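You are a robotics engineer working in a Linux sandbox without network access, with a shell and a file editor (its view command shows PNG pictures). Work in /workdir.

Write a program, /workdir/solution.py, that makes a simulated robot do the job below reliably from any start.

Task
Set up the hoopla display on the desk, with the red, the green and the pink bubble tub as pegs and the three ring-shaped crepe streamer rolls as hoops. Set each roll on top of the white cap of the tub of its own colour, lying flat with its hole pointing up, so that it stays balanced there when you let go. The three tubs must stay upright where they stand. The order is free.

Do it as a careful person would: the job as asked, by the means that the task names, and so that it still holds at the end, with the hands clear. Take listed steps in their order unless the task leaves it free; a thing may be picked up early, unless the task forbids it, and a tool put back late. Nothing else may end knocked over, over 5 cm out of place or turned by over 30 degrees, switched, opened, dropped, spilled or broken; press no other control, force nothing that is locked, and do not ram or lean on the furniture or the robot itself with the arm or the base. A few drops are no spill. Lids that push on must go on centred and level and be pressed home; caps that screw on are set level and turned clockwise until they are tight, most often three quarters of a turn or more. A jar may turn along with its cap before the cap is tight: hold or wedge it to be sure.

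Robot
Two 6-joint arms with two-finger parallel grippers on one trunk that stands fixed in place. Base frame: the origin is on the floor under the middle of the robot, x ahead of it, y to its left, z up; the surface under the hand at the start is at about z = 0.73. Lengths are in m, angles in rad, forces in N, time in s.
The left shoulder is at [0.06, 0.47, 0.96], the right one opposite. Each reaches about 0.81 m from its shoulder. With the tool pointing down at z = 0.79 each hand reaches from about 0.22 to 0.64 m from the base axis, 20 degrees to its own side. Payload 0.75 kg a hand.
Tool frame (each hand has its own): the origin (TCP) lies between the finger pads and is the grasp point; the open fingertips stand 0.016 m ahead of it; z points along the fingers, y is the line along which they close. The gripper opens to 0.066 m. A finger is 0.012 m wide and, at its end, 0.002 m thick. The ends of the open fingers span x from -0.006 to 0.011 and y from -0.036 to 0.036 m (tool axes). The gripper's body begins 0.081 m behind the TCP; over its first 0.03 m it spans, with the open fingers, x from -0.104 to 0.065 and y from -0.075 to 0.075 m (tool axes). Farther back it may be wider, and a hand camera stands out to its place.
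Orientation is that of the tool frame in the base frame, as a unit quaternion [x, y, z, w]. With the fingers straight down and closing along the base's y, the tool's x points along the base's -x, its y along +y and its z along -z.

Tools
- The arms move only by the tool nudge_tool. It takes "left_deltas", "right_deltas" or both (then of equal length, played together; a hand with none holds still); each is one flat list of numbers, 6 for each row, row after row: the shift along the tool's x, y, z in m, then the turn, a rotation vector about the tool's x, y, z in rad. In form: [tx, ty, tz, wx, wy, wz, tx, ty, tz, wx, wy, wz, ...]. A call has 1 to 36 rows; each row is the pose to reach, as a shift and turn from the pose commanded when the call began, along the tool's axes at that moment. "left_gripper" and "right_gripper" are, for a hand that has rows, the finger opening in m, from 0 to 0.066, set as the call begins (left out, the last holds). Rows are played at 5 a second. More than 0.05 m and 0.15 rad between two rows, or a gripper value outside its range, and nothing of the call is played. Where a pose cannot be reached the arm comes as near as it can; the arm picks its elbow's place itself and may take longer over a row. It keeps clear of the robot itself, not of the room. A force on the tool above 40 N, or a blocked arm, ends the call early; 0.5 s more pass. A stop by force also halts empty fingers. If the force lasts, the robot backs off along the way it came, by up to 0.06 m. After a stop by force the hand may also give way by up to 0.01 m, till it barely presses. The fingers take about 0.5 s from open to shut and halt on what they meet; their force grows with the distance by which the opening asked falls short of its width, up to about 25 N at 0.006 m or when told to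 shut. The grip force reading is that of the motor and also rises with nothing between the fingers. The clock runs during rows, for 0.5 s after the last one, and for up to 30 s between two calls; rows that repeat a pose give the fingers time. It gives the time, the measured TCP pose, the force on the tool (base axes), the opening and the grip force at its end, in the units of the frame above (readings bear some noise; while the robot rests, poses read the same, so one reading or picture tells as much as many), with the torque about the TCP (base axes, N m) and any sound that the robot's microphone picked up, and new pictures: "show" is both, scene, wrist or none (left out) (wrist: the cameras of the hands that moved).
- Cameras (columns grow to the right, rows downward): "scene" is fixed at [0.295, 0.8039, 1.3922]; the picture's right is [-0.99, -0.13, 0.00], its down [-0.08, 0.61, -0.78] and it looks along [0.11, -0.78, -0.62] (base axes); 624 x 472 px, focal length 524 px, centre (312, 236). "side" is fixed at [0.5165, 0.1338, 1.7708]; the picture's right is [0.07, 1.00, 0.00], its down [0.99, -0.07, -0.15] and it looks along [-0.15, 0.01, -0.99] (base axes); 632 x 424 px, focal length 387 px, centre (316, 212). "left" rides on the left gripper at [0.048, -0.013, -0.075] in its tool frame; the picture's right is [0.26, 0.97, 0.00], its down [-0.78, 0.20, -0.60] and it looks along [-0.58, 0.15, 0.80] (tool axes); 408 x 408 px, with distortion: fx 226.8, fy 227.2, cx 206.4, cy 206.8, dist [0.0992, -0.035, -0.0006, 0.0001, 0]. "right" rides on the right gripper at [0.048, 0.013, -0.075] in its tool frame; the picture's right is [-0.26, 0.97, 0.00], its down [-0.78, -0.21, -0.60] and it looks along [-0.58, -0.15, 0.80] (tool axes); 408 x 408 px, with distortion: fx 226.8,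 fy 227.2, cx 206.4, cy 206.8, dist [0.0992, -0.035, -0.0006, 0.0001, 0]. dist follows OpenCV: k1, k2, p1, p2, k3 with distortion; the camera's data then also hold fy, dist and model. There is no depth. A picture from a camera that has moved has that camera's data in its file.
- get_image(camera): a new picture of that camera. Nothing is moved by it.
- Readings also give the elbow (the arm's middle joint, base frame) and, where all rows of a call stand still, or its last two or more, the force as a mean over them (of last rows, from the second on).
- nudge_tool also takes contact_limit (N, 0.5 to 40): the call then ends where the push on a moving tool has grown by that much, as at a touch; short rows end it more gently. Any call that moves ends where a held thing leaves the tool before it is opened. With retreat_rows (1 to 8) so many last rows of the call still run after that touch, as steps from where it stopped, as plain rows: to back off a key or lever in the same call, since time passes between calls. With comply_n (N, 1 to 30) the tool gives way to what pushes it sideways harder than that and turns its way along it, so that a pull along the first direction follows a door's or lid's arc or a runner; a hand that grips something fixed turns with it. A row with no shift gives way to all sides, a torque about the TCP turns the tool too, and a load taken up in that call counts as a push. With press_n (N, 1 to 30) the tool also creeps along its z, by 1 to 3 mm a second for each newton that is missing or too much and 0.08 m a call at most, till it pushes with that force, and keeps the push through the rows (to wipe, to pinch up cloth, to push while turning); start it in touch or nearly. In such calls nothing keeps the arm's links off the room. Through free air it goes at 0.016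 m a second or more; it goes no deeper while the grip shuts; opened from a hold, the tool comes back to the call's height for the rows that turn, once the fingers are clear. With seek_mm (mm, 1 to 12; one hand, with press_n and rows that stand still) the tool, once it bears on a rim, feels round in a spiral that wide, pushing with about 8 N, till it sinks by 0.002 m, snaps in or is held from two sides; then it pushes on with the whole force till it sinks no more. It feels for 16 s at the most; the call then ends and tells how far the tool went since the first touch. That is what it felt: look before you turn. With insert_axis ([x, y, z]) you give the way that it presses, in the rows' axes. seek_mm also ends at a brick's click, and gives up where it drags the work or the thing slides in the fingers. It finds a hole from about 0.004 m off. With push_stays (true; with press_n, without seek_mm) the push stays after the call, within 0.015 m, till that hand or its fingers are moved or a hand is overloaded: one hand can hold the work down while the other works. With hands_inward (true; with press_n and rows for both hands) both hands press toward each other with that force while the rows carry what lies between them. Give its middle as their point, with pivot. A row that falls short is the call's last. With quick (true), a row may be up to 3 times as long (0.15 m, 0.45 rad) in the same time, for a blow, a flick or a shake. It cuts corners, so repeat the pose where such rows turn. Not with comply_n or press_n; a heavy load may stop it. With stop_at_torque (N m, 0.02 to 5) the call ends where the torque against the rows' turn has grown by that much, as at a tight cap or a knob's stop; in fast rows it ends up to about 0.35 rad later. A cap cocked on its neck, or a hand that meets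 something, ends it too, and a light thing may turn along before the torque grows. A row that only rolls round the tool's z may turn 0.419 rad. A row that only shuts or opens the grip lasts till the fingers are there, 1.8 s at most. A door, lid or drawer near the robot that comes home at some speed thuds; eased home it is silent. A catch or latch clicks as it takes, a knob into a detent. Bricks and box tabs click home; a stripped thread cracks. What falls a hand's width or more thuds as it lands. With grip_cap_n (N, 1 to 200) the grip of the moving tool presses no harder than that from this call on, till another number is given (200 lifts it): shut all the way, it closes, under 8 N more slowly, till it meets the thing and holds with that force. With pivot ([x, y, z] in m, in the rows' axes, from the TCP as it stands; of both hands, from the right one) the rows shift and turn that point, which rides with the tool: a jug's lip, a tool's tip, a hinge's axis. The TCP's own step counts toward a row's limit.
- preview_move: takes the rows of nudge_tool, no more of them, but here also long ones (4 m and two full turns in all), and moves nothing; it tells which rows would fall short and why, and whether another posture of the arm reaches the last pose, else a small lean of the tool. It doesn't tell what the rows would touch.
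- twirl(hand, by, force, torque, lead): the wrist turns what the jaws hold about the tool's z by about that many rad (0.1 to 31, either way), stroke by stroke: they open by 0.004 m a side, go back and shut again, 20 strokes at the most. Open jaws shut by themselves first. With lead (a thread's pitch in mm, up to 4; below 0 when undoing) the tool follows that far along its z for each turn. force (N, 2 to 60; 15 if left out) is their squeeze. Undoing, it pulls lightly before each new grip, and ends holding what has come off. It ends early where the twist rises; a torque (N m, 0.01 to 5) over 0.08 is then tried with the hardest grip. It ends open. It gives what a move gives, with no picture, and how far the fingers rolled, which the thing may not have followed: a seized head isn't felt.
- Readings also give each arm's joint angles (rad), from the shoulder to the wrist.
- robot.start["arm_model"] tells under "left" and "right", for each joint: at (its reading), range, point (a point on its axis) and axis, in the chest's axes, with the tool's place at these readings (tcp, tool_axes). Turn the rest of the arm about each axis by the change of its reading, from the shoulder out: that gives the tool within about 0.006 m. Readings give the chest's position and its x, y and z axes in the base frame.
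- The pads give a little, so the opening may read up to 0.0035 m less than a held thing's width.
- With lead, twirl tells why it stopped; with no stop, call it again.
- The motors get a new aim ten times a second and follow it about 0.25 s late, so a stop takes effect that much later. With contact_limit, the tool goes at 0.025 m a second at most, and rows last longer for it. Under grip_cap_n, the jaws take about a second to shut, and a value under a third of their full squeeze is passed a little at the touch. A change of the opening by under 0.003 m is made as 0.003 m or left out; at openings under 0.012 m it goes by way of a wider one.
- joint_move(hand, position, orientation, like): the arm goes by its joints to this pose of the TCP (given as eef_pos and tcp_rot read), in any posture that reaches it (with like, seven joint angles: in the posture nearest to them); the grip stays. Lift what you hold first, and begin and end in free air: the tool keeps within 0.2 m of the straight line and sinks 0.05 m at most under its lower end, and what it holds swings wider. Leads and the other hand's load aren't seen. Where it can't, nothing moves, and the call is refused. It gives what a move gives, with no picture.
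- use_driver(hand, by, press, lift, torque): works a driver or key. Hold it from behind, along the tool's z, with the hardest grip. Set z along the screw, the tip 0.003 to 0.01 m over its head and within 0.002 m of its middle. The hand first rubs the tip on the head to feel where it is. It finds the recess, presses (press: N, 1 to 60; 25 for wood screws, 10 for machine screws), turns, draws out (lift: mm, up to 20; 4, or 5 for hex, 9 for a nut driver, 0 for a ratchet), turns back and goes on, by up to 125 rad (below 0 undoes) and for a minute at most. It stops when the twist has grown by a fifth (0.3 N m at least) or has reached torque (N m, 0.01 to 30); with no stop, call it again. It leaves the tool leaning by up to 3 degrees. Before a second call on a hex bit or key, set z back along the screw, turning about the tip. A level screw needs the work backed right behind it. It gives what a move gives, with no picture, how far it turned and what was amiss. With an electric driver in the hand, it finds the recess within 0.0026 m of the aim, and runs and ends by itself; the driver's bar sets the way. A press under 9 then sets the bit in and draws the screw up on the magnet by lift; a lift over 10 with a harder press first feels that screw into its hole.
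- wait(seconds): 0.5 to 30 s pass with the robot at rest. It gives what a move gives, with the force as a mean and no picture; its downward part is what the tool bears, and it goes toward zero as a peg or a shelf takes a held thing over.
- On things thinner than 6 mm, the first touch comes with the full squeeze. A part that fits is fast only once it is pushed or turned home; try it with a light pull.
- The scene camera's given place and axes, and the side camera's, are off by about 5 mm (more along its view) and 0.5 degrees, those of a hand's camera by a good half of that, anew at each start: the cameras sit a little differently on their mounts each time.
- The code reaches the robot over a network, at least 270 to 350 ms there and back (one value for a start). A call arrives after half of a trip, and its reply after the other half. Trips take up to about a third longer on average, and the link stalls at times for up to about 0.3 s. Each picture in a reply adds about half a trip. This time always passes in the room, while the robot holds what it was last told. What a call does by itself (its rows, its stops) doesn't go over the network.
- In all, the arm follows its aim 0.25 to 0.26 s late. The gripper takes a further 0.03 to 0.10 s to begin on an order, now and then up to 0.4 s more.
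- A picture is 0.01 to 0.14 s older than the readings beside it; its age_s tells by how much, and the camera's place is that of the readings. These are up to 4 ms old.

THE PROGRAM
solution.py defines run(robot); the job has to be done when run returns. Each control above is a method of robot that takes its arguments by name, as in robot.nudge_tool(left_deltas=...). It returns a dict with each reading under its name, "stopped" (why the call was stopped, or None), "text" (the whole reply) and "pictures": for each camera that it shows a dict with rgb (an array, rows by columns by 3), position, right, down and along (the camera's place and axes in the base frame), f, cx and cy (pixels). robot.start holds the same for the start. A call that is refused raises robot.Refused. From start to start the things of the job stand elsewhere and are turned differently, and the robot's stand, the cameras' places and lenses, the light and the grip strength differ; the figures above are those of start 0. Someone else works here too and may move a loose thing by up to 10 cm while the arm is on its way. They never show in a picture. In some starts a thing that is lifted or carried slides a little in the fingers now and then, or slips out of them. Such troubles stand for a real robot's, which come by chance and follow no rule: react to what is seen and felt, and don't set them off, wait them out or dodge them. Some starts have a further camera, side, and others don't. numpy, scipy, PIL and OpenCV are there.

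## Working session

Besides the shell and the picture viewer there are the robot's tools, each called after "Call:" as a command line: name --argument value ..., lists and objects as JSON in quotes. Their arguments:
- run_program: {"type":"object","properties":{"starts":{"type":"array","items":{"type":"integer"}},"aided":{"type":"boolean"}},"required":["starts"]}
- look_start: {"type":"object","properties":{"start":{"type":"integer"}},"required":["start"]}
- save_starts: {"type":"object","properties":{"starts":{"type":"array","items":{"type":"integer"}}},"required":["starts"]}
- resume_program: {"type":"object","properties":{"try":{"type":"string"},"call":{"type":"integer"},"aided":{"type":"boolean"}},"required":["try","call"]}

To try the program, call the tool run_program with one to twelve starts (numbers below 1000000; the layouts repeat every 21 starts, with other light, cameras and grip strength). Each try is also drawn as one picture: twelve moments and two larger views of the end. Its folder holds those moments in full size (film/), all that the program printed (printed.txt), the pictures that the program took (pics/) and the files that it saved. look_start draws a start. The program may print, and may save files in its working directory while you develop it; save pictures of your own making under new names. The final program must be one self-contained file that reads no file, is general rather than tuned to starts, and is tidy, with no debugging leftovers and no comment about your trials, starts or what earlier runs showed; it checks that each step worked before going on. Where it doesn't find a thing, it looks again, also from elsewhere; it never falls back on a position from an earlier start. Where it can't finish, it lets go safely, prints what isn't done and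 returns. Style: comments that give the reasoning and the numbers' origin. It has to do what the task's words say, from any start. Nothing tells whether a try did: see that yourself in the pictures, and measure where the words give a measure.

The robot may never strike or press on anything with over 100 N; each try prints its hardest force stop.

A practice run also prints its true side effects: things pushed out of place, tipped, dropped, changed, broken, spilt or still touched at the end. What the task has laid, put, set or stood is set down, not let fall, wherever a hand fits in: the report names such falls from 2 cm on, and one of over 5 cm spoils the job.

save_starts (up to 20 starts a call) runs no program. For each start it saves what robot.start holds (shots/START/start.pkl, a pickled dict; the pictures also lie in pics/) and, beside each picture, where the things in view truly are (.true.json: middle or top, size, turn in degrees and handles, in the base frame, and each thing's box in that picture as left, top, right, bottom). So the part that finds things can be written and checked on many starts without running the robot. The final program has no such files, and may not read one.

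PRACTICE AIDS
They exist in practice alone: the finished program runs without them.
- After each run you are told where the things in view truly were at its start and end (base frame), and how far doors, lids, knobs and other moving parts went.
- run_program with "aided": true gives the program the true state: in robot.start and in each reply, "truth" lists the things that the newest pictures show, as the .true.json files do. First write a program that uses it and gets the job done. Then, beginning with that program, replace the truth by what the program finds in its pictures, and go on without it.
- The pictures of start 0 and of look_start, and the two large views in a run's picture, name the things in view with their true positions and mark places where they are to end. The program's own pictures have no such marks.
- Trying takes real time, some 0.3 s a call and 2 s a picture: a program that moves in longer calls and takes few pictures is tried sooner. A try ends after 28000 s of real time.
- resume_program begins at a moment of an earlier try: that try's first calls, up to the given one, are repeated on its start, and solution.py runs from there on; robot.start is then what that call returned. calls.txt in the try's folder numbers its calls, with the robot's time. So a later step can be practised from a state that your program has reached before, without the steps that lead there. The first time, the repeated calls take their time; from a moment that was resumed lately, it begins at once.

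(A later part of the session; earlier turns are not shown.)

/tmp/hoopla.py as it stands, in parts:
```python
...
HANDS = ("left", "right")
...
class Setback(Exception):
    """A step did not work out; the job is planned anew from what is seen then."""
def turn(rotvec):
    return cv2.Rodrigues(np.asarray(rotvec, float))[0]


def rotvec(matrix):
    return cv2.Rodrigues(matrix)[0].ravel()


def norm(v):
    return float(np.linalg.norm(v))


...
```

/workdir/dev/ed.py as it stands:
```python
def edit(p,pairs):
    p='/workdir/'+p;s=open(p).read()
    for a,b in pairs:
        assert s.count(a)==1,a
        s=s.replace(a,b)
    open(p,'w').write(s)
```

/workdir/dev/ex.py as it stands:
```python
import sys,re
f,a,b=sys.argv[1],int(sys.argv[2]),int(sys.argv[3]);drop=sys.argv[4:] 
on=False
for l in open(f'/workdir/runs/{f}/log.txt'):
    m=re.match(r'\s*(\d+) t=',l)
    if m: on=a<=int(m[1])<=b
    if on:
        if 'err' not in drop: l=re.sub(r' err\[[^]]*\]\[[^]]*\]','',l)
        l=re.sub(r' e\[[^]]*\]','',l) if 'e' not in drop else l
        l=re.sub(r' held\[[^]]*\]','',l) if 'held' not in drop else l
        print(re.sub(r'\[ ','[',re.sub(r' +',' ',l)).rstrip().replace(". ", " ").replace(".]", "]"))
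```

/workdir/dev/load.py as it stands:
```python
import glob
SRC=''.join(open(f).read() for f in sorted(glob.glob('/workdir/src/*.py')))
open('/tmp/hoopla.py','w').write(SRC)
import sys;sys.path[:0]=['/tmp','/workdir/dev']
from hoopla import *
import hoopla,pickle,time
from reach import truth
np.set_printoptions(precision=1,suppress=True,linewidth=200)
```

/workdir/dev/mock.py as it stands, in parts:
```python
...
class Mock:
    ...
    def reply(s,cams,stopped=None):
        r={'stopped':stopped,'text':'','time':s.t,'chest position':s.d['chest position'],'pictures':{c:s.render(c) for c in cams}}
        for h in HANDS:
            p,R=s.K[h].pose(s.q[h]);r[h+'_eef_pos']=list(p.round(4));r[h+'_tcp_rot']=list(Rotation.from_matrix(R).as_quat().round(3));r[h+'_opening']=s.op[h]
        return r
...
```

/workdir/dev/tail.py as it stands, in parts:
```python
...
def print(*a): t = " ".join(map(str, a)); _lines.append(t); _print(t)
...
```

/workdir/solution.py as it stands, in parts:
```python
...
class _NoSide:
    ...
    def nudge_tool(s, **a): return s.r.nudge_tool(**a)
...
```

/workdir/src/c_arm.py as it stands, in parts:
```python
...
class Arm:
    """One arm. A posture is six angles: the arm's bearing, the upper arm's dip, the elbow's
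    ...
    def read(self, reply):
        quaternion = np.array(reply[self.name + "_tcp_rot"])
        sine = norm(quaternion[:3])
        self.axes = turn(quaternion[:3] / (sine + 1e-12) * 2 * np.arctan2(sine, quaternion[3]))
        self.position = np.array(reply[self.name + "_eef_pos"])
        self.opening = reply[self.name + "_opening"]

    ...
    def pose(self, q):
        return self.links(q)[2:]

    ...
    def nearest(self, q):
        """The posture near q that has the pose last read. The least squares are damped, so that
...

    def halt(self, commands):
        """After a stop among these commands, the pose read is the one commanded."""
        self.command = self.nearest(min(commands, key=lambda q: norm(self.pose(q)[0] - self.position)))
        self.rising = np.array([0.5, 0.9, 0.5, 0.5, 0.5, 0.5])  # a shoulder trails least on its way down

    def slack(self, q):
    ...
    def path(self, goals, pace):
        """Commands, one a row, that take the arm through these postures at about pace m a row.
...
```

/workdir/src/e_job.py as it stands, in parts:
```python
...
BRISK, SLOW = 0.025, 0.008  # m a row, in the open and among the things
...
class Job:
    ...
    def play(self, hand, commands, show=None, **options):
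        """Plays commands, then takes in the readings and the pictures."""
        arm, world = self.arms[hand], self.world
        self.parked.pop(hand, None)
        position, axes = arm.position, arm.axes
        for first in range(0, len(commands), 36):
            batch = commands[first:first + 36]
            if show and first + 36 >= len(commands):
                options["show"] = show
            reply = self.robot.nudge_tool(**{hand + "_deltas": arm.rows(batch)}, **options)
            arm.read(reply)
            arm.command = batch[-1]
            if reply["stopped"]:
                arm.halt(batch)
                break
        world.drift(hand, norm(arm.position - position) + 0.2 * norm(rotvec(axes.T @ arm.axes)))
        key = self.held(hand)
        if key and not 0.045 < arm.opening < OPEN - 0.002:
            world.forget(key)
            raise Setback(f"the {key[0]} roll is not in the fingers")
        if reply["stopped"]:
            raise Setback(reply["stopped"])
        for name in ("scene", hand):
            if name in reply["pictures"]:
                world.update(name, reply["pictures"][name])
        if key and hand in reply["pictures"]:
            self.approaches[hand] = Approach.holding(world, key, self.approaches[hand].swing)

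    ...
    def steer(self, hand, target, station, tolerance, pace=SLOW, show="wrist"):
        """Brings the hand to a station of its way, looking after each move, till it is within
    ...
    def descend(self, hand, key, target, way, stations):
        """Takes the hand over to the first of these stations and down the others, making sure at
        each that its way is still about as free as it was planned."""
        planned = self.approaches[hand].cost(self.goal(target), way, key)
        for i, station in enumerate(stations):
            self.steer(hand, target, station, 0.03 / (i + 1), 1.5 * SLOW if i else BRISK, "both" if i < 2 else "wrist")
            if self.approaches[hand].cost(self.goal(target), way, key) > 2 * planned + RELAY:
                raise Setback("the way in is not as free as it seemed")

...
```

```bash
cd /workdir/dev; cat > /tmp/a.py <<'E'
import pickle,numpy as np
np.set_printoptions(precision=3,suppress=True,linewidth=200)
L=pickle.load(open('/workdir/runs/013_start121383/log.pkl','rb'))
for i in (13,14,15,16,17):
    n,a,r=L[i]
    print(i,n,{k:(len(v)//6 if 'deltas' in k else v) for k,v in a.items()}, 'stopped=',r['stopped'])
    print(r['text'][:1800]);print([k for k in r if k not in('text',)])
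    print(np.array(a['right_deltas']).reshape(-1,6)[-1])
    print('-----')
E
python /tmp/a.py; sed -n 10,20p ../runs/013_start121383/calls.txt
```

```text
13 nudge_tool {'right_deltas': 8, 'show': 'wrist'} stopped= None
time: 44.6
left_eef_pos: [0.3387, 0.4721, 1.0727]
left_tcp_rot: [-0.001, 0.996, -0.012, 0.092]
left_wrist_force: [4.0, -0.4, 1.7]
left_ft_torque: [0.03, 0.06, 0.05]
left_opening: 0.0661
left_grasp_force: 0.1
left_joint angles: [-0.028, -0.386, 0.0, 1.929, 0.03, 1.417, -0.028]
left_elbow: [0.0021, 0.4678, 1.2601]
right_eef_pos: [0.4574, -0.3037, 0.7637]
right_tcp_rot: [-0.199, 0.931, 0.057, 0.301]
right_wrist_force: [-10.5, -4.9, 5.9]
right_ft_torque: [0.1, -0.29, 0.05]
right_opening: 0.0661
right_grasp_force: 0.1
right_joint angles: [0.394, 0.476, 0.0, 2.239, -0.014, -0.194, -0.014]
right_elbow: [0.236, -0.397, 1.199]
right joints allow a turn about the tool's z of: [3.142, -2.967]
chest position: [-0.0002, -0.0002, 0.9603]
chest axes: [[1.0, 0.0, 0.0], [0.0, 1.0, 0.0], [0.0, 0.0, 1.0]]
['stopped', 'time', 'left_eef_pos', 'left_tcp_rot', 'left_wrist_force', 'left_ft_torque', 'left_opening', 'left_grasp_force', 'left_joint angles', 'left_elbow', 'right_eef_pos', 'right_tcp_rot', 'right_wrist_force', 'right_ft_torque', 'right_opening', 'right_grasp_force', 'right_joint angles', 'right_elbow', "right joints allow a turn about the tool's z of", 'chest position', 'chest axes', 'truth', 'pictures']
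[-0.009 -0.002  0.036  0.005  0.005  0.012]
-----
14 nudge_tool {'right_deltas': 6, 'right_gripper': 0.0, 'grip_cap_n': 15} stopped= None
time: 47.1
left_eef_pos: [0.3386, 0.4721, 1.0728]
left_tcp_rot: [-0.001, 0.996, -0.012, 0.092]
left_wrist_force: [3.5, 0.3, -0.2]
left_mean force: [3.74, -0.02, 0.27]
left_ft_torque: [-0.01, 0.02, 0.04]
left_opening: 0.0661
left_grasp_force: 0.1
left_joint angles: [-0.028, -0.386, 0.0, 1.929, 0.03, 1.417, -0.028]
left_elbow: [0.0021, 0.4678, 1.2601]
right_eef_pos: [0.4589, -0.3037, 0.7642]
right_tcp_rot: [-0.198, 0.931, 0.057, 0.3]
right_wrist_force: [-3.7, -2.7, 6.1]
right_mean force: [-7.1, -3.15, 6.07]
right_ft_torque: [-0.09, 0.14, 0.08]
right_opening: 0.0562
right_grasp_force: 12.4
right_joint angles: [0.394, 0.476, 0.0, 2.234, -0.009, -0.192, -0.017]
right_elbow: [0.236, -0.397, 1.199]
right joints allow a turn about the tool's z of: [3.142, -2.967]
chest position: [-0.0002, -0.0002, 0.9603]
chest axes: [[1.0, 0.0, 0.0], [0.0, 1.0, 0.0], [0.0, 0.0, 1.0]]
['stopped', 'time', 'left_eef_pos', 'left_tcp_rot', 'left_wrist_force', 'left_mean force', 'left_ft_torque', 'left_opening', 'left_grasp_force', 'left_joint angles', 'left_elbow', 'right_eef_pos', 'right_tcp_rot', 'right_wrist_force', 'right_mean force', 'right_ft_torque', 'right_opening', 'right_grasp_force', 'right_joint angles', 'right_elbow', "right joints allow a turn about the tool's z of", 'chest position', 'chest axes', 'truth', 'pictures']
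[0. 0. 0. 0. 0. 0.]
-----
15 nudge_tool {'right_deltas': 20, 'show': 'wrist'} stopped= None
time: 49.8
left_eef_pos: [0.3386, 0.4721, 1.0729]
left_tcp_rot: [-0.001, 0.996, -0.012, 0.092]
left_wrist_force: [3.8, 0.1, 0.6]
left_ft_torque: [0.03, 0.0, 0.03]
left_opening: 0.0661
left_grasp_force: 0.1
left_joint angles: [-0.028, -0.387, 0.0, 1.929, 0.03, 1.417, -0.028]
left_elbow: [0.0021, 0.4678, 1.2601]
right_eef_pos: [0.4632, -0.3025, 0.8084]
right_tcp_rot: [-0.195, 0.935, 0.055, 0.29]
right_wrist_force: [-1.2, -3.3, -12.1]
right_ft_torque: [0.12, -0.3, 0.06]
right_opening: 0.0562
right_grasp_force: 12.9
right_joint angles: [0.393, 0.342, 0.0, 2.208, -0.096, -0.005, 0.077]
right_elbow: [0.2052, -0.41, 1.2232]
right hand out of reach, approached as far as the arm can: row 8 (row 8: the arm can't take that pose from this posture; short by 0.008 m and 0.0 rad)
right joints allow a turn about the tool's z of: [6.109, -6.109]
chest position: [-0.0002, -0.0002, 0.9603]
chest axes: [[1.0, 0.0, 0.0], [0.0, 1.0, 0.0], [0.0, 0.0, 1.0]]
['stopped', 'time', 'left_eef_pos', 'left_tcp_rot', 'left_wrist_force', 'left_ft_torque', 'left_opening', 'left_grasp_force', 'left_joint angles', 'left_elbow', 'right_eef_pos', 'right_tcp_rot', 'right_wrist_force', 'right_ft_torque', 'right_opening', 'right_grasp_force', 'right_joint angles', 'right_elbow', 'right hand out of reach, approached as far as the arm can', "right joints allow a turn about the tool's z of", 'chest position', 'chest axes', 'truth', 'pictures']
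[-0.114 -0.002 -0.158 -0.011 -0.01   0.009]
-----
16 nudge_tool {'right_deltas': 16} stopped= None
time: 54.1
left_eef_pos: [0.3383, 0.4719, 1.073]
left_tcp_rot: [-0.001, 0.996, -0.012, 0.092]
left_wrist_force: [2.9, -0.3, -0.1]
left_ft_torque: [-0.01, 0.01, 0.06]
left_opening: 0.0661
left_grasp_force: 0.0
left_joint angles: [-0.028, -0.387, 0.0, 1.929, 0.03, 1.417, -0.028]
left_elbow: [0.0021, 0.4678, 1.2601]
right_eef_pos: [0.4108, -0.3242, 0.9527]
right_tcp_rot: [-0.199, 0.929, 0.054, 0.306]
right_wrist_force: [14.2, 5.1, -3.5]
right_ft_torque: [0.19, -0.32, -0.01]
right_opening: 0.0562
right_grasp_force: 12.9
right_joint angles: [0.396, -0.185, 0.0, 2.286, -0.012, 0.408, -0.017]
right_elbow: [0.0629, -0.469, 1.2659]
right joints allow a turn about the tool's z of: [2.967, -2.967]
chest position: [-0.0002, -0.0002, 0.9603]
chest axes: [[1.0, 0.0, 0.0], [0.0, 1.0, 0.0], [0.0, 0.0, 1.0]]
['stopped', 'time', 'left_eef_pos', 'left_tcp_rot', 'left_wrist_force', 'left_ft_torque', 'left_opening', 'left_grasp_force', 'left_joint angles', 'left_elbow', 'right_eef_pos', 'right_tcp_rot', 'right_wrist_force', 'right_ft_torque', 'right_opening', 'right_grasp_force', 'right_joint angles', 'right_elbow', "right joints allow a turn about the tool's z of", 'chest position', 'chest axes', 'truth', 'pictures']
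[-0.027 -0.002 -0.149  0.011 -0.013 -0.012]
-----
17 nudge_tool {'right_deltas': 9, 'show': 'both'} stopped= None
time: 56.8
left_eef_pos: [0.3383, 0.4719, 1.0731]
left_tcp_rot: [-0.001, 0.996, -0.012, 0.093]
left_wrist_force: [2.0, 0.5, -0.1]
left_ft_torque: [0.0, 0.02, 0.04]
left_opening: 0.0661
left_grasp_force: 0.1
left_joint angles: [-0.028, -0.387, 0.0, 1.929, 0.03, 1.417, -0.028]
left_elbow: [0.0021, 0.4678, 1.2601]
right_eef_pos: [0.4325, -0.201, 0.9649]
right_tcp_rot: [-0.312, 0.902, 0.088, 0.284]
right_wrist_force: [-9.6, -9.3, -1.4]
right_ft_torque: [0.08, 0.06, -0.03]
right_opening: 0.0562
right_grasp_force: 13.0
right_joint angles: [0.623, 0.049, 0.0, 1.96, 0.01, 0.529, -0.051]
right_elbow: [0.1199, -0.427, 1.257]
right joints allow a turn about the tool's z of: [3.142, -2.967]
chest position: [-0.0002, -0.0002, 0.9603]
chest axes: [[1.0, 0.0, 0.0], [0.0, 1.0, 0.0], [0.0, 0.0, 1.0]]
['stopped', 'time', 'left_eef_pos', 'left_tcp_rot', 'left_wrist_force', 'left_ft_torque', 'left_opening', 'left_grasp_force', 'left_joint angles', 'left_elbow', 'right_eef_pos', 'right_tcp_rot', 'right_wrist_force', 'right_ft_torque', 'right_opening', 'right_grasp_force', 'right_joint angles', 'right_elbow', "right joints allow a turn about the tool's z of", 'chest position', 'chest axes', 'truth', 'pictures']
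[-0.066  0.105  0.039 -0.154  0.033 -0.197]
-----
10 37.1 s nudge_tool
11 39.6 s nudge_tool
12 41.7 s nudge_tool
13 44.6 s nudge_tool
14 47.1 s nudge_tool
15 49.8 s nudge_tool
16 54.1 s nudge_tool
17 56.8 s nudge_tool
18 60.0 s nudge_tool
19 62.6 s nudge_tool
20 65.2 s nudge_tool
```

```bash
cd /workdir/dev; cat > /tmp/a.py <<'E'
import pickle,numpy as np,glob,collections,re
np.set_printoptions(precision=3,suppress=True,linewidth=200)
keys=collections.Counter();ex={}
cross=0;near=[];calls=0
for f in sorted(glob.glob('/workdir/runs/0*/log.pkl')):
    try:L=pickle.load(open(f,'rb'))
    except Exception as e: print(f,e);continue
    if not isinstance(L[0],tuple) or len(L[0])!=3: continue
    prev=L[0][2]
    for i,(n,a,r) in enumerate(L):
        for k in r:
            kk=re.sub('left|right','X',k);keys[kk]+=1
            if kk not in ex or 'reach' in k: ex.setdefault(kk,[]).append((f.split('/')[3],i,str(r[k])[:200]))
        if n=='nudge_tool':
            calls+=1
            h='left' if 'left_deltas' in a else 'right'
            q0,q1=prev[h+'_joint angles'],r[h+'_joint angles']
            if q0[5]*q1[5]<0: cross+=1
            if abs(q1[5])<0.06: near.append((f.split('/')[3],i,q1[4:]))
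        if 'left_joint angles' in r: prev=r
for k,c in keys.items(): print(c,k, ex[k] if c<300 else '')
print(calls,cross,len(near))
for n in near: print(n)
E
python /tmp/a.py
```

```text
4496 stopped 
4496 text 
4188 time 
8376 X_eef_pos 
8376 X_tcp_rot 
8376 X_wrist_force 
8376 X_ft_torque 
8376 X_opening 
8376 X_grasp_force 
8376 X_joint angles 
8376 X_elbow 
4188 chest position 
4188 chest axes 
4496 truth 
4496 pictures 
68 arm_model [('007_start0', 0, "{'left': {'at': [0.67649, -0.00279, 0.0, 1.49662, -0.00122, 1.65771, 0.67492], 'range': [[-3.05433, 3.05433], [-1.81514, 1.22173], [0.0, 0.0], [0.03491, 3.10669], [-3.05433, 3.05433], [-1.8326, 2.1991")]
4120 X joints allow a turn about the tool's z of 
308 taken 
1314 X_mean force 
6 X hand out of reach, approached as far as the arm can [('012_start2', 53, "row 6 (row 6: the arm can't take that pose from this posture; short by 0.014 m and 0.0 rad)"), ('013_start121383', 15, "row 8 (row 8: the arm can't take that pose from this posture; short by 0.008 m and 0.0 rad)"), ('013_start121383', 49, "row 5 (row 5: the arm can't take that pose from this posture; short by 0.005 m and 0.035 rad)"), ('013_start121383', 50, 'row 28 (row 28: joint 4 at its end (1 is at the shoulder); short by 0.004 m and 0.017 rad)'), ('013_start121383', 74, 'row 33 (row 33: joint 4, 6 at its end (1 is at the shoulder); short by 0.004 m and 0.035 rad)'), ('013_start121383', 75, "row 11 (row 11: the arm can't take that pose from this posture; short by 0.004 m and 0.0 rad)")]
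5 stops so far [('013_start121383', 73, '1, the hardest at 45 N')]
1 stopped in row 22 (X hand) [('013_start121383', 73, 'the force on the tool passed its limit at 45 N (the readings are from after the stop); the commanded pose is now the measured one')]
4120 194 177
('007_start0', 8, [-0.012, -0.007, -0.044])
('007_start0', 9, [-0.143, -0.023, 0.091])
('007_start0', 10, [-0.115, -0.024, 0.066])
('007_start0', 22, [-0.072, 0.019, 0.023])
('007_start0', 48, [0.028, 0.047, 0.019])
('007_start0', 49, [0.014, 0.016, 0.023])
('007_start0', 50, [-0.012, -0.009, 0.047])
('007_start0', 51, [-0.014, -0.01, 0.049])
('007_start0', 52, [-0.016, -0.014, 0.052])
('007_start11', 7, [0.012, -0.045, 0.065])
('007_start3', 6, [-0.084, -0.014, 0.037])
('007_start6', 23, [0.065, 0.035, -0.082])
('007_start6', 24, [0.106, -0.01, -0.12])
('007_start6', 25, [0.04, -0.003, -0.047])
('007_start6', 26, [0.033, -0.003, -0.035])
('007_start6', 57, [-0.079, 0.04, 0.052])
('007_start6', 58, [-0.112, -0.003, 0.089])
('007_start6', 59, [-0.086, -0.01, 0.052])
('007_start6', 60, [-0.061, -0.019, 0.03])
('008_start10', 7, [-0.003, -0.024, 0.042])
('008_start11', 7, [-0.047, -0.037, 0.117])
('008_start12', 7, [-0.178, 0.012, 0.035])
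('008_start12', 11, [-0.03, 0.059, -0.11])
('008_start12', 12, [0.028, -0.035, -0.166])
('008_start12', 13, [0.215, -0.035, -0.326])
('008_start12', 14, [0.197, -0.035, -0.305])
('008_start12', 44, [0.009, 0.028, -0.148])
('008_start13', 46, [0.005, 0.005, -0.113])
('008_start13', 47, [0.002, 0.007, -0.106])
('008_start13', 48, [0.016, 0.0, -0.108])
('008_start13', 49, [0.016, 0.003, -0.105])
('008_start15', 6, [-0.073, 0.044, -0.014])
('008_start15', 7, [0.028, -0.049, -0.127])
('008_start2', 6, [0.098, 0.024, -0.07])
('008_start7', 6, [0.075, 0.051, -0.204])
('008_start9', 26, [-0.009, 0.054, 0.059])
('008_start9', 27, [-0.082, 0.019, 0.119])
('009_start17', 25, [0.023, 0.042, 0.026])
('009_start17', 26, [0.028, -0.021, 0.017])
('009_start17', 27, [0.028, -0.014, 0.023])
('009_start17', 28, [0.031, -0.012, 0.023])
('009_start18', 6, [0.068, 0.03, -0.01])
('009_start18', 24, [-0.003, -0.044, 0.007])
('009_start19', 40, [-0.077, -0.005, 0.154])
('009_start20', 27, [0.017, 0.049, 0.014])
('009_start20', 43, [-0.079, 0.033, 0.106])
('009_start20', 44, [0.051, -0.051, -0.009])
('009_start2002', 6, [0.037, 0.033, -0.176])
('009_start22', 27, [-0.019, -0.03, 0.052])
('009_start22', 45, [-0.065, -0.01, -0.052])
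('009_start3003', 8, [0.042, -0.017, -0.084])
('009_start3003', 9, [-0.066, -0.028, 0.031])
('009_start3003', 10, [-0.012, -0.033, -0.023])
('009_start3003', 48, [0.021, 0.056, -0.005])
('009_start3003', 49, [0.021, 0.049, -0.003])
('009_start3003', 50, [0.026, 0.052, -0.003])
('009_start3003', 51, [0.005, 0.049, 0.009])
('009_start5005', 6, [0.002, 0.045, -0.124])
('009_start6006', 8, [-0.023, -0.024, -0.035])
('009_start6006', 9, [0.026, -0.033, -0.066])
('009_start6006', 10, [0.038, -0.035, -0.075])
('009_start6006', 91, [-0.127, 0.005, 0.063])
('009_start6006', 118, [0.005, 0.04, 0.065])
('009_start6006', 119, [-0.005, 0.035, 0.07])
('009_start6006', 120, [-0.014, 0.033, 0.079])
('009_start6006', 121, [-0.005, 0.033, 0.066])
('009_start6006', 122, [-0.003, 0.033, 0.065])
('009_start6006', 123, [0.014, 0.033, 0.051])
('009_start7007', 6, [0.042, 0.045, 0.075])
('009_start7007', 7, [0.035, -0.056, 0.047])
('010_start166309', 7, [0.031, 0.014, 0.003])
('010_start166309', 8, [-0.01, -0.059, 0.042])
('010_start226368', 12, [-0.094, 0.049, 0.14])
('010_start226368', 13, [-0.134, 0.017, 0.18])
('010_start226368', 14, [-0.129, 0.054, 0.182])
('010_start226368', 15, [-0.054, 0.058, 0.11])
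('010_start353247', 59, [-0.023, 0.059, -0.007])
('010_start353247', 60, [-0.038, -0.016, 0.0])
('010_start353247', 61, [0.016, -0.003, -0.042])
('010_start353247', 62, [0.017, -0.002, -0.045])
('010_start362054', 6, [-0.033, 0.023, 0.157])
('010_start503917', 23, [-0.007, -0.024, 0.028])
('010_start503917', 40, [0.002, -0.002, -0.098])
('010_start503917', 42, [0.093, -0.059, -0.143])
('010_start503917', 43, [0.082, -0.051, -0.12])
('010_start503917', 44, [-0.017, -0.037, -0.021])
('010_start739959', 6, [0.091, 0.016, -0.12])
('010_start739959', 48, [0.077, -0.035, -0.093])
('010_start739959', 49, [-0.082, -0.059, 0.087])
('010_start867762', 23, [-0.058, -0.014, 0.019])
('010_start867762', 52, [0.089, 0.017, -0.049])
('010_start867762', 53, [0.12, -0.005, -0.099])
('010_start867762', 54, [0.134, -0.016, -0.113])
('010_start867762', 55, [0.147, -0.014, -0.124])
('010_start867762', 56, [0.14, -0.016, -0.115])
('010_start907853', 6, [0.15, 0.047, -0.131])
('011_start150839', 24, [-0.077, 0.028, 0.112])
('011_start28559', 33, [0.01, 0.028, 0.044])
('011_start28559', 48, [-0.017, 0.03, 0.061])
('011_start308763', 8, [-0.079, -0.016, 0.037])
('011_start308763', 9, [0.058, -0.037, -0.075])
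('011_start308763', 10, [0.079, -0.047, -0.096])
('011_start308763', 22, [-0.134, 0.005, 0.105])
('011_start308763', 26, [0.122, -0.037, -0.155])
('011_start308763', 51, [0.175, 0.021, -0.115])
('011_start308763', 52, [0.18, 0.007, -0.122])
('011_start308763', 53, [0.162, -0.005, -0.106])
('011_start308763', 54, [0.159, -0.007, -0.103])
('011_start308763', 55, [0.15, -0.007, -0.098])
('011_start308763', 56, [0.15, -0.005, -0.101])
('011_start308763', 57, [0.014, 0.059, 0.054])
('011_start353659', 45, [-0.08, -0.003, 0.171])
('011_start522176', 7, [0.021, -0.045, 0.037])
('011_start534528', 6, [0.0, 0.037, -0.099])
('011_start534528', 7, [-0.019, -0.051, -0.087])
('011_start572222', 6, [-0.01, 0.03, 0.117])
('011_start656052', 7, [0.0, 0.037, -0.134])
('011_start656052', 40, [0.054, 0.007, -0.185])
('011_start800391', 6, [0.096, 0.04, -0.047])
('011_start800391', 41, [-0.042, 0.031, 0.044])
('011_start800391', 42, [0.016, 0.052, -0.002])
('011_start800391', 43, [-0.028, 0.052, 0.044])
('012_start1', 14, [0.044, -0.003, -0.031])
('012_start1', 19, [-0.119, -0.021, 0.101])
('012_start1', 32, [-0.019, 0.042, -0.08])
('012_start1', 52, [-0.089, -0.012, -0.035])
('012_start10', 7, [-0.037, -0.01, 0.07])
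('012_start10', 11, [0.002, 0.056, 0.031])
('012_start10', 12, [-0.086, 0.056, 0.115])
('012_start10', 19, [-0.007, -0.01, 0.042])
('012_start2', 6, [0.084, 0.023, -0.061])
('012_start2', 11, [0.044, 0.051, -0.023])
('012_start2', 12, [0.122, 0.049, -0.101])
('012_start2', 18, [0.122, 0.031, -0.103])
('012_start2', 53, [-0.136, 0.01, 0.152])
('012_start7', 11, [0.098, 0.007, -0.213])
('012_start7', 14, [-0.01, -0.054, -0.079])
('012_start7', 15, [-0.065, -0.056, -0.028])
('012_start7', 24, [-0.103, 0.052, -0.016])
('012_start7', 25, [-0.07, -0.003, -0.042])
('012_start7', 26, [-0.07, 0.005, -0.024])
('012_start7', 27, [-0.066, 0.009, -0.023])
('013_start11120', 6, [0.044, -0.054, 0.026])
('013_start121383', 5, [0.143, 0.012, -0.185])
('013_start121383', 9, [0.099, 0.035, -0.148])
('013_start121383', 15, [-0.096, -0.005, 0.077])
('013_start121383', 49, [1.361, -0.019, -1.438])
('013_start121383', 75, [2.583, 0.037, -2.611])
('013_start121383', 76, [2.149, 0.0, -2.22])
('013_start210853', 38, [0.084, -0.047, -0.234])
('013_start210853', 39, [-0.045, -0.054, -0.073])
('013_start210853', 40, [-0.01, -0.058, -0.089])
('013_start210853', 61, [-0.021, 0.037, -0.089])
('013_start210853', 63, [-0.042, 0.052, -0.075])
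('013_start210853', 64, [-0.03, 0.058, -0.087])
('013_start210853', 65, [-0.035, 0.054, -0.079])
('013_start210853', 66, [-0.035, 0.052, -0.079])
('013_start210853', 67, [-0.007, 0.051, -0.112])
('013_start370551', 11, [0.016, 0.035, -0.031])
('013_start370551', 12, [-0.019, 0.028, -0.005])
('013_start370551', 13, [-0.173, 0.042, 0.161])
('013_start370551', 14, [-0.192, 0.042, 0.182])
('013_start370551', 27, [0.07, 0.04, -0.086])
('013_start370551', 28, [0.141, 0.0, -0.152])
('013_start370551', 29, [0.098, 0.007, -0.11])
('013_start370551', 30, [0.096, 0.003, -0.105])
('013_start370551', 64, [-0.096, 0.01, 0.068])
('013_start370551', 65, [-0.089, 0.012, 0.073])
('013_start370551', 66, [-0.079, 0.012, 0.063])
('013_start61182', 23, [-0.065, 0.038, 0.12])
('013_start61182', 24, [-0.049, 0.019, 0.093])
('013_start800205', 50, [0.045, 0.002, -0.009])
('013_start800205', 51, [-0.108, -0.031, 0.119])
('013_start800205', 52, [-0.138, -0.042, 0.147])
('013_start800205', 53, [-0.138, -0.042, 0.147])
('013_start800205', 54, [-0.068, -0.037, 0.077])
('013_start800205', 55, [0.045, 0.026, -0.037])
```

```bash
cd /workdir/dev; python ex.py 012_start2 50 62 | cut -c1-200
cat > /tmp/b.py <<'E'
import pickle,numpy as np
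L=pickle.load(open('/workdir/runs/013_start121383/log.pkl','rb'))
rows=L[15][1]['right_deltas']
open('/workdir/solution.py','w').write('''import numpy as np, cv2
ROWS=np.array(%r).reshape(-1,6)
def run(robot):
    def pv(tag,rows):
        r=robot.preview_move(right_deltas=[float(v) for v in np.ravel(rows)])
        print(tag,'|',r['text'].replace('\\n',' / ')[:330])
        return r
    r=pv('same',ROWS);print({k:v for k,v in r.items() if k!='text'})
    def resample(n,shift=0):
        t=np.clip(np.linspace(0,19,n)+shift,0,19)
        return np.column_stack([np.interp(t,np.arange(20),ROWS[:,j]) for j in range(6)])
    for n in (8,12,16,26,36): pv('n%%d'%%n,resample(n))
    for s in (0.25,0.5,0.75): pv('shift%%g'%%s,resample(20,s))
    for w in (-0.04,-0.02,-0.01,-0.005,0.005,0.01,0.02,0.04):
        R=ROWS.copy();R[:,3]+=w*np.clip(np.arange(20)/3,0,1);pv('wx%%g'%%w,R)
    r=robot.nudge_tool(right_deltas=[float(v) for v in ROWS.ravel()])
    def show(r):print(r['right_eef_pos'],r['right_joint angles'],[v for k,v in r.items() if 'reach' in k])
    show(r)
    show(robot.nudge_tool(right_deltas=[0.]*18))
    for i in range(3):
        show(robot.nudge_tool(right_deltas=[float(v) for v in np.ravel([np.array([-0.545,0,-0.838,0,0,0])*d for d in (0.003,0.006,0.01,0.01,0.01)])]))
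'''%(rows,))
E
python /tmp/b.py
```

```text
 50 t=147.7 l withdraw n10 p[311 191.6 944.5] trk[0.2 -1 -0.1] F15 op66.0 gr[496 -188 752] t0 gt[579 8 782] t0
 51 t=151.9 l park n17 p[339.8 471.5 1076.7] trk[-0.2 1.5 -3.3] F9 op66.0 gr[496 -188 752] t0 gt[579 8 782] t0
 52 t=156.1 r steer n17 p[430.7 -218.4 949.4] trk[1.7 6.8 5.4] miss[0.2 6.1 4.3] F7 op66.0 seen gr100 gt98 gr[496 -188 752] t0 gt[579 8 782] t0
 53 t=158.6 r steer n12 p[439.8 -216.1 915 ] trk[-6.2 2 59.9] miss[-6.3 3 59.8] F7 op66.0 seen gr100 gt100 gr[496 -188 752] t0 gt[579 8 782] t0
 54 t=161.8 r steer n 9 p[438 -219.1 855.5] trk[-9.5 0.7 0.3] miss[-9.2 -0.2 0.7] F7 op66.0 seen gr100 gtnan gr[496 -188 752] t0 gt[579 8 782] t0
 55 t=164.7 r steer n 8 p[452 -209.4 810.2] trk[-7.2 0.1 -4.6] miss[-7.4 0.2 -4.7] F13 op66.0 seen gr100 gtnan gr[496 -188 752] t0 gt[579 8 782] t0
 56 t=167.2 r steer n 7 p[462.4 -201.9 783.8] trk[-4.5 0.8 -3.2] miss[-4.6 0.8 -3.7] F13 op66.0 seen gr100 gtnan gr[496 -188 752] t0 gt[579 8 782] t0
 57 t=169.8 r steer n 8 p[488.7 -187.9 759.5] trk[-4.9 -1.9 -6 ] miss[-4.8 -2 -5.6] F13 op66.0 seen gr100 gtnan gr[496 -188 752] t0 gt[579 8 782] t0
 58 t=171.7 r steer n 4 p[491.9 -182.1 761.8] trk[1.1 1.1 -3.3] miss[0.6 0 -3.3] F8 op66.0 seen gr100 gtnan gr[496 -187 752] t0 gt[579 8 782] t0
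 59 t=174.2 r grip n 6 p[491.9 -180.3 762.8] F1 op55.8 gr[495 -184 753] t0 gt[579 8 782] t0
 60 t=179.0 r withdraw n20 p[510.4 -165.5 952 ] trk[23.6 2 0.9] F11 op55.8 seen gt99 lean44.9 side-0.2 gr[513 -168 942] t1 gt[579 8 782] t0
 61 t=182.0 r steer n10 p[536.9 -22.4 937.1] trk[-1.9 2 -10.5] miss[-0.4 1.2 -11.9] F21 op54.2 seen gt93 lean44.1 side-0.2 gr[541 -25 926] t1 gt[579 8 782] t0
 62 t=184.7 r steer n 7 p[559.4 -4.8 905.6] trk[-2 -1.3 -3.4] miss[-1.9 -1.2 -3.4] F25 op54.2 seen gt93 lean43.9 side-0.2 gr[563 -7 894] t0 gt[579 8 782] t0
```

Call:
resume_program --try "013_start121383" --call 14 --aided true

```text
start 121383: the program ran to its end; ended at 63 s after 22 calls; force stops 0; side effects: streamer is still touched; picture: runs/014_start121383/film.png
truly, at the start (base frame, m): crepe streamer roll middle [0.299, 0.155, 0.752], turned -79.0 degrees; bubble tub middle [0.295, -0.002, 0.782], turned 110.0 degrees; crepe streamer roll middle [0.33, -0.087, 0.752], turned -119.0 degrees; bubble tub middle [0.408, -0.086, 0.782], turned 116.0 degrees; crepe streamer roll middle [0.412, -0.293, 0.752], turned -149.0 degrees; bubble tub middle [0.483, -0.177, 0.782], turned -50.0 degrees; ribbon spool middle [0.543, 0.16, 0.743], turned -90.0 degrees
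truly, at the end (base frame, m): crepe streamer roll middle [0.299, 0.155, 0.752], turned -79.0 degrees; bubble tub middle [0.295, -0.002, 0.782], turned 110.0 degrees; crepe streamer roll middle [0.33, -0.087, 0.752], turned -119.0 degrees; bubble tub middle [0.408, -0.086, 0.782], turned 116.0 degrees; crepe streamer roll middle [0.463, -0.306, 0.827], turned -147.0 degrees; bubble tub middle [0.483, -0.177, 0.782], turned -50.0 degrees; second chair seat middle [0.6, -0.618, 0.614], turned to 0.0 degrees (shut 0.0, open 360.0); dough pot middle [0.876, -0.27, 0.759], turned -93.0 degrees; dough pot middle [0.876, -0.195, 0.759], turned -88.0 degrees
truly, parts that move: second chair seat turns from 0 (shut) to 360 (open) degrees: 0 at the start, 0 to 0 on the way, 0 at the end
e': 'bubble tub', 'centre': [0.483, -0.177, 0.782], 'size': [0.036, 0.034, 0.105], 'yaw': -50.0, 'tilt': 0, 'foot_top_z': [0.73, 0.835]}, {'name': 'second chair seat', 'centre': [0.6, -0.618, 0.614], 'handles': [[0.625, -0.787, 1.05]], 'moves': 'turns', 'axis': [0.0, 0.0, 1.0], 'pivot': [0.585, -0.5, 0.33], 'now': 0.0, 'shut_open': [0.0, 360.0]}, {'name': 'dough pot', 'centre': [0.876, -0.27, 0.759], 'size': [0.048, 0.046, 0.05], 'yaw': -93.0, 'tilt': 0, 'foot_top_z': [0.734, 0.784]}, {'name': 'dough pot', 'centre': [0.876, -0.195, 0.759], 'size': [0.048, 0.046, 0.05], 'yaw': -88.0, 'tilt': 0, 'foot_top_z': [0.734, 0.784]}], 'pictures': {}}
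n8 | every row is in reach
n12 | every row is in reach
n16 | every row is in reach
n26 | every row is in reach
n36 | every row is in reach
shift0.25 | every row is in reach
shift0.5 | every row is in reach
shift0.75 | every row is in reach
wx-0.04 | every row is in reach
wx-0.02 | right hand would fall short: row 8, 9, 10, 11, 12, 13 (row 8: the arm can't take that pose from this posture; short by 0.011 m and 0.0 rad; another posture of the arm reaches the last pose)
wx-0.01 | right hand would fall short: row 8, 9, 10, 11, 12, 13, 14, 15, 16, 17, 18, 19, 20 (row 8: the arm can't take that pose from this posture; short by 0.012 m and 0.0 rad; another posture of the arm reaches the last pose)
wx-0.005 | right hand would fall short: row 8, 9, 10, 11, 12, 13 (row 8: the arm can't take that pose from this posture; short by 0.01 m and 0.0 rad; another posture of the arm reaches the last pose)
wx0.005 | every row is in reach
wx0.01 | right hand would fall short: row 8, 9, 10, 11, 12, 13, 14, 15, 16 (row 8: the arm can't take that pose from this posture; short by 0.008 m and 0.0 rad; another posture of the arm reaches the last pose)
wx0.02 | right hand would fall short: row 8, 9, 10, 11, 17 (row 8: the arm can't take that pose from this posture; short by 0.006 m and 0.0 rad; another posture of the arm reaches the last pose)
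wx0.04 | every row is in reach
[0.4633, -0.3027, 0.8083] [0.393, 0.344, 0.0, 2.208, -0.101, -0.007, 0.082] ["row 8 (row 8: the arm can't take that pose from this posture; short by 0.008 m and 0.0 rad)"]
[0.464, -0.3024, 0.8092] [0.393, 0.342, 0.0, 2.206, -0.094, -0.007, 0.077] []
[0.4625, -0.2998, 0.8186] [0.4, 0.312, 0.0, 2.204, -0.051, 0.026, 0.031] []
[0.4626, -0.2993, 0.8274] [0.401, 0.288, 0.0, 2.199, 0.017, 0.054, -0.033] []
[0.4622, -0.2992, 0.8382] [0.401, 0.258, 0.0, 2.197, 0.007, 0.087, -0.024] []
```

```bash
cd /workdir/dev; cat > /tmp/a.py <<'E'
import sys;sys.path.insert(0,'/workdir/dev')
from load import *
import glob
# robot's commanded pose, integrated from the rows, against the reading
allv=[]
for f in sorted(glob.glob('/workdir/runs/01[013]*/log.pkl'))+['/workdir/runs/012_start2/log.pkl']:
    L=pickle.load(open(f,'rb'))
    arms={h:Arm(L[0][2],h) for h in HANDS}
    cmd={h:(arms[h].position.copy(),arms[h].axes.copy()) for h in HANDS}
    for i,(n,a,r) in enumerate(L):
        if n!='nudge_tool':continue
        h='left' if 'left_deltas' in a else 'right'
        rows=np.array(a[h+'_deltas']).reshape(-1,6);p,A=cmd[h];arms[h].read(r)
        if any('out of reach' in k for k in r):
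            print(f,i,[v for k,v in r.items() if 'reach' in k])
            for j,w in enumerate(rows[:10]): print(j+1,(p+A@w[:3]-arms[h].position)*1000,np.degrees(rotvec(arms[h].axes.T@A@turn(w[3:]))))
            break
        cmd[h]=(p+A@rows[-1,:3],A@turn(rows[-1,3:]))
        allv.append(np.r_[(cmd[h][0]-arms[h].position)*1000,np.degrees(rotvec(arms[h].axes.T@cmd[h][1]))])
        if '121383' in f or '012' in f and i>48: print(i,allv[-1])
v=np.array(allv);print(np.percentile(v,[0,1,50,99,100],axis=0));print(np.percentile(np.linalg.norm(v[:,:3],axis=1),[50,99,100]))
E
OMP_NUM_THREADS=1 python /tmp/a.py
```

```text
1 [-1.  -1.2  6.3 -1.3 -0.9  0.2]
2 [-2.5 -0.5  4.   0.8 -0.9 -0.3]
4 [-1.5 -0.8 -6.3  0.2  1.1 -0.2]
5 [-3.5 -2.2 -7.2  0.   0.8 -0.3]
6 [ 3.4 -0.3 -3.   0.5 -0.2  0. ]
7 [ 1.8  1.8  7.4 -0.2 -1.  -0.1]
8 [ 3.9  1.  -0.5  0.3 -0.2  0.1]
9 [-3.4 -2.2 -6.1  0.2  0.6 -0.4]
10 [ 2.9 -1.2 -1.6  0.5 -0.1 -0.1]
11 [ 3.   0.6 -2.2  0.1 -0.4 -0.6]
12 [ 2.8 -2.4 -3.2  0.4 -0.1 -0.2]
13 [ 0.3 -2.  -3.5  0.3  0.4 -0.1]
14 [-1.2 -2.  -4.   0.3  0.3 -0.2]
/workdir/runs/013_start121383/log.pkl 15 ["row 8 (row 8: the arm can't take that pose from this posture; short by 0.008 m and 0.0 rad)"]
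1 [ -2.5  -1.9 -39.2] [ 0.2 -1.9 -0.4]
2 [ -2.1  -1.7 -37.7] [ 0.2 -1.9 -0.3]
3 [ -1.   -1.2 -33.3] [ 0.2 -1.8 -0.3]
4 [  0.6  -0.4 -26.4] [ 0.2 -1.8 -0.3]
5 [  2.6   0.5 -17.2] [ 0.1 -1.8 -0.3]
6 [ 4.5  1.4 -6.1] [ 0.1 -1.8 -0.3]
7 [6.3 2.4 6.7] [ 0.  -1.8 -0.3]
8 [ 7.7  3.1 20.8] [-0.  -1.8 -0.2]
9 [ 8.6  3.7 35.8] [-0.1 -1.7 -0.2]
10 [ 8.8  4.  51.4] [-0.1 -1.7 -0.2]
49 [-2.1  0.2  4.4 -0.1 -0.4  0. ]
50 [-2.   1.1  2.6  0.  -0.1  0.1]
51 [-0.5 -0.4  8.9 -1.1 -1.1  0.1]
52 [-16.6  -1.7 104.6  -0.4   0.7   0.3]
/workdir/runs/012_start2/log.pkl 53 ["row 6 (row 6: the arm can't take that pose from this posture; short by 0.014 m and 0.0 rad)"]
1 [-24.4  -5.8 139. ] [-0.1  0.   0.1]
2 [-23.7  -5.5 136.5] [-0.1  0.1  0.2]
3 [-21.8  -4.6 129.4] [-0.1  0.1  0.3]
4 [-19.2  -3.6 119. ] [-0.1  0.2  0.4]
5 [-16.5  -2.7 106.2] [-0.   0.3  0.6]
6 [-13.9  -2.2  92.2] [0.1 0.5 0.8]
7 [-11.7  -2.1  78.1] [0.2 0.6 1. ]
8 [-10.1  -2.4  65.1] [0.4 0.7 1.2]
9 [-9.  -2.9 54.4] [0.5 0.8 1.3]
10 [-8.5 -3.4 47.1] [0.6 0.9 1.4]
[[-18.2  -8.5 -13.5  -2.2  -3.3  -1.3]
 [-12.3  -6.3  -9.7  -1.2  -2.6  -0.7]
 [ -0.1  -0.2  -1.8   0.   -0.1  -0. ]
 [  3.8   4.2 105.    1.2   1.5   0.6]
 [  5.3   6.6 127.2   2.    2.5   1.4]]
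[  4.9 106.4 128.3]
```

```bash
cd /workdir; cat dev/ed.py; grep -n "text\|stopped" dev/mock.py dev/inject.py; cat > /tmp/e.py <<'E'
import sys;sys.path.insert(0,'/workdir/dev')
from ed import edit
edit('src/c_arm.py',[('''    def halt(self, commands):
        """After a stop among these commands, the pose read is the one commanded."""
        self.command = self.nearest(min(commands, key=lambda q: norm(self.pose(q)[0] - self.position)))
        self.rising = np.array([0.5, 0.9, 0.5, 0.5, 0.5, 0.5])  # a shoulder trails least on its way down
''','''    def halt(self, commands, stopped):
        """A call has ended among these commands. After a stop, the pose read is the one commanded."""
        self.command = min(commands, key=lambda q: norm(self.pose(q)[0] - self.position))
        if stopped:
            self.command = self.nearest(self.command)
            self.rising = np.array([0.5, 0.9, 0.5, 0.5, 0.5, 0.5])  # a shoulder trails least on its way down
''')])
edit('src/e_job.py',[('''            if reply["stopped"]:
                arm.halt(batch)
                break
''','''            # A row may fall short where the wrist passes through straight, which ends the call too.
            cut_short = reply["stopped"] or "out of reach" in reply["text"]
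            if cut_short:
                arm.halt(batch, reply["stopped"])
                break
'''),('''        if reply["stopped"]:
            raise Setback(reply["stopped"])
''','''        if cut_short:
            raise Setback(reply["stopped"] or "a row was out of reach")
'''),('''            self.steer(hand, target, station, 0.03 / (i + 1), 1.5 * SLOW if i else BRISK, "both" if i < 2 else "wrist")
''','''            pace, show = 1.5 * SLOW if i else BRISK, "both" if i < 2 else "wrist"
            if not self.steer(hand, target, station, 0.03 / (i + 1), pace, show):
                raise Setback("the hand does not settle on its way in")
''')])
E
python /tmp/e.py; cd dev; for r in 678032 210853 922714 800205; do echo == $r; grep -n "MOVED\|PLAN\|Planning\|FORGET" ../runs/013_start$r/log.txt; done; cat v6.py; python stats.py 013
```

```text
def edit(p,pairs):
    p='/workdir/'+p;s=open(p).read()
    for a,b in pairs:
        assert s.count(a)==1,a
        s=s.replace(a,b)
    open(p,'w').write(s)
dev/mock.py:55:    def reply(s,cams,stopped=None):
dev/mock.py:56:        r={'stopped':stopped,'text':'','time':s.t,'chest position':s.d['chest position'],'pictures':{c:s.render(c) for c in cams}}
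dev/mock.py:71:        s.calls+=1;h='left' if 'left_deltas' in a else 'right';rows=np.array(a[h+'_deltas']).reshape(-1,6);K=s.K[h];stopped=None
dev/mock.py:107:                if r: s.events.remove(e);stopped=r if isinstance(r,str) else None
dev/mock.py:108:            if stopped: s.qc[h]=s.q[h].copy();s.cmd[h]=K.pose(s.q[h]);break
dev/mock.py:109:        return s.reply({None:[],'wrist':[h],'scene':['scene'],'both':['scene',h]}[show],stopped)
dev/inject.py:20:                r = dict(s.r.nudge_tool(**{h + '_deltas': [0.0] * 24, h + '_gripper': 0.0})); r['stopped'] = 'the held thing left the tool'
== 678032
3:PLAN ('pink', 'roll') right lean 39 swing 0 to ('pink', 'tub') cost 0.5 spots 90
20:PLAN ('green', 'roll') left lean 27 swing 130 to ('green', 'tub') cost 3.3 spots 90
24:MOVED ('green', 'roll') [-16.5 -24.    0. ]
26:Planning anew: what the hand was making for has been moved.
27:PLAN ('red', 'roll') left lean 33 swing 20 to ('red', 'tub') cost 0.9 spots 90
29:MOVED ('green', 'roll') [-22.5 -36.    0. ]
45:PLAN ('green', 'roll') right lean 21 swing 20 to [360. -90. 730.] cost 8.8 spots 90
64:PLAN ('green', 'roll') left lean 33 swing 0 to ('green', 'tub') cost 0.0 spots 90
== 210853
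9:PLAN ('green', 'roll') right lean 27 swing -130 to ('green', 'tub') cost 2.7 spots 96
12:MOVED ('green', 'roll') [ 30. -87.   0.]
14:Planning anew: what the hand was making for has been moved.
15:PLAN ('red', 'roll') right lean 33 swing 0 to ('red', 'tub') cost 0.0 spots 96
32:PLAN ('green', 'roll') right lean 21 swing 0 to ('green', 'tub') cost 1.4 spots 96
50:PLAN ('pink', 'roll') right lean 39 swing -65 to ('pink', 'tub') cost 18.3 spots 96
52:Planning anew: the way in is not as free as it seemed.
53:PLAN ('pink', 'roll') right lean 45 swing 0 to ('pink', 'tub') cost 19.6 spots 96
55:MOVED ('pink', 'tub') [ -6. 105.   0.]
== 922714
3:PLAN ('red', 'roll') left lean 21 swing 130 to ('red', 'tub') cost 4.3 spots 87
21:PLAN ('green', 'roll') left lean 21 swing 40 to ('green', 'tub') cost 4.6 spots 87
38:PLAN ('pink', 'roll') right lean 27 swing 90 to ('pink', 'tub') cost 2.9 spots 87
== 800205
3:PLAN ('red', 'roll') left lean 21 swing 0 to ('red', 'tub') cost 1.4 spots 87
22:PLAN ('green', 'roll') left lean 45 swing 0 to ('green', 'tub') cost 2.5 spots 87
40:PLAN ('pink', 'roll') right lean 33 swing 0 to [ 360. -120.  730.] cost 8.0 spots 87
58:PLAN ('pink', 'roll') left lean 33 swing 0 to ('pink', 'tub') cost 0.0 spots 87
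from replay import *
from PIL import Image
out=[];run=sys.argv[1]
_s=World.sight
def s(w,name,key):
    t=w.thing(key);v=w.aim(name);u0=v.project(t.middle);r=_s(w,name,key);t2=w.thing(key)
    if norm(t2.foot-t.foot)>.005:
        v=w.aim(name);M=v.masks_without(w.things(but=key),t);print(name,key,(t2.foot-t.foot)*1000,match(v,M,t,np.array([t.foot,t2.foot]))*100,norm(t.middle-v.position))
        im=cv2.resize((v.rgb*255).astype(np.uint8),None,fx=2,fy=2,interpolation=cv2.INTER_CUBIC)
        for T,c in((t,(0,0,255)),(t2,(0,255,255))):
            for p in v.project(T.rims()):
                if np.isfinite(p).all():cv2.circle(im,tuple(((p+.5)*2).astype(int)),1,c,-1)
        if key[1]=='tub':out.append(im)
    return r
World.sight=s
try: upto(run,200)
except Exception as e: print(repr(e))
Image.fromarray(out[0]).save('../m.png')
013_start121383 37 [ 6.3  1.4 -1.3 -0.3  1.9  2.7  0.8  4.  34.   2. ]
013_start210853 33 [-6.3  1.3  5.6 -2.9  0.8 -1.7 -0.2  0.8 31.5  1. ]
013_start922714 20 [ 0.6 -5.6  0.9  3.1 -0.9 -0.5 -0.8  2.3 20.9  2. ]
23 off(2) est.err(3) miss(3) lean probes
[-0.4 -0.1  0.1  0.1  0.5 -1.4  0.   1.6 31.8  1.5]
[2.4 1.7 1.4 1.1 0.9 1.2 1.  0.8 6.7 0.5]
[ 6.3  5.6  5.6  3.1  2.2  2.7  2.2  4.  45.7  2. ]
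0 24 4 [-0.7 -1.5  0.5  1.2  0.7 -0.9 -0.1  1.8 21.2  1.5]
24 30 2 [ 0.1 -0.1 -0.6 -0.1  0.8 -1.6 -1.1  1.5 26.5  1.5]
30 36 13 [-0.2  0.3  0.2 -0.   0.6 -1.4  0.3  1.5 32.5  1.4]
36 42 2 [-1.8 -0.1  0.   0.2  0.1 -2.1 -0.9  1.9 39.8  2. ]
42 50 2 [ 0.   0.   0.1 -0.2  0.1 -1.5 -0.1  1.8 45.4  2. ]
```

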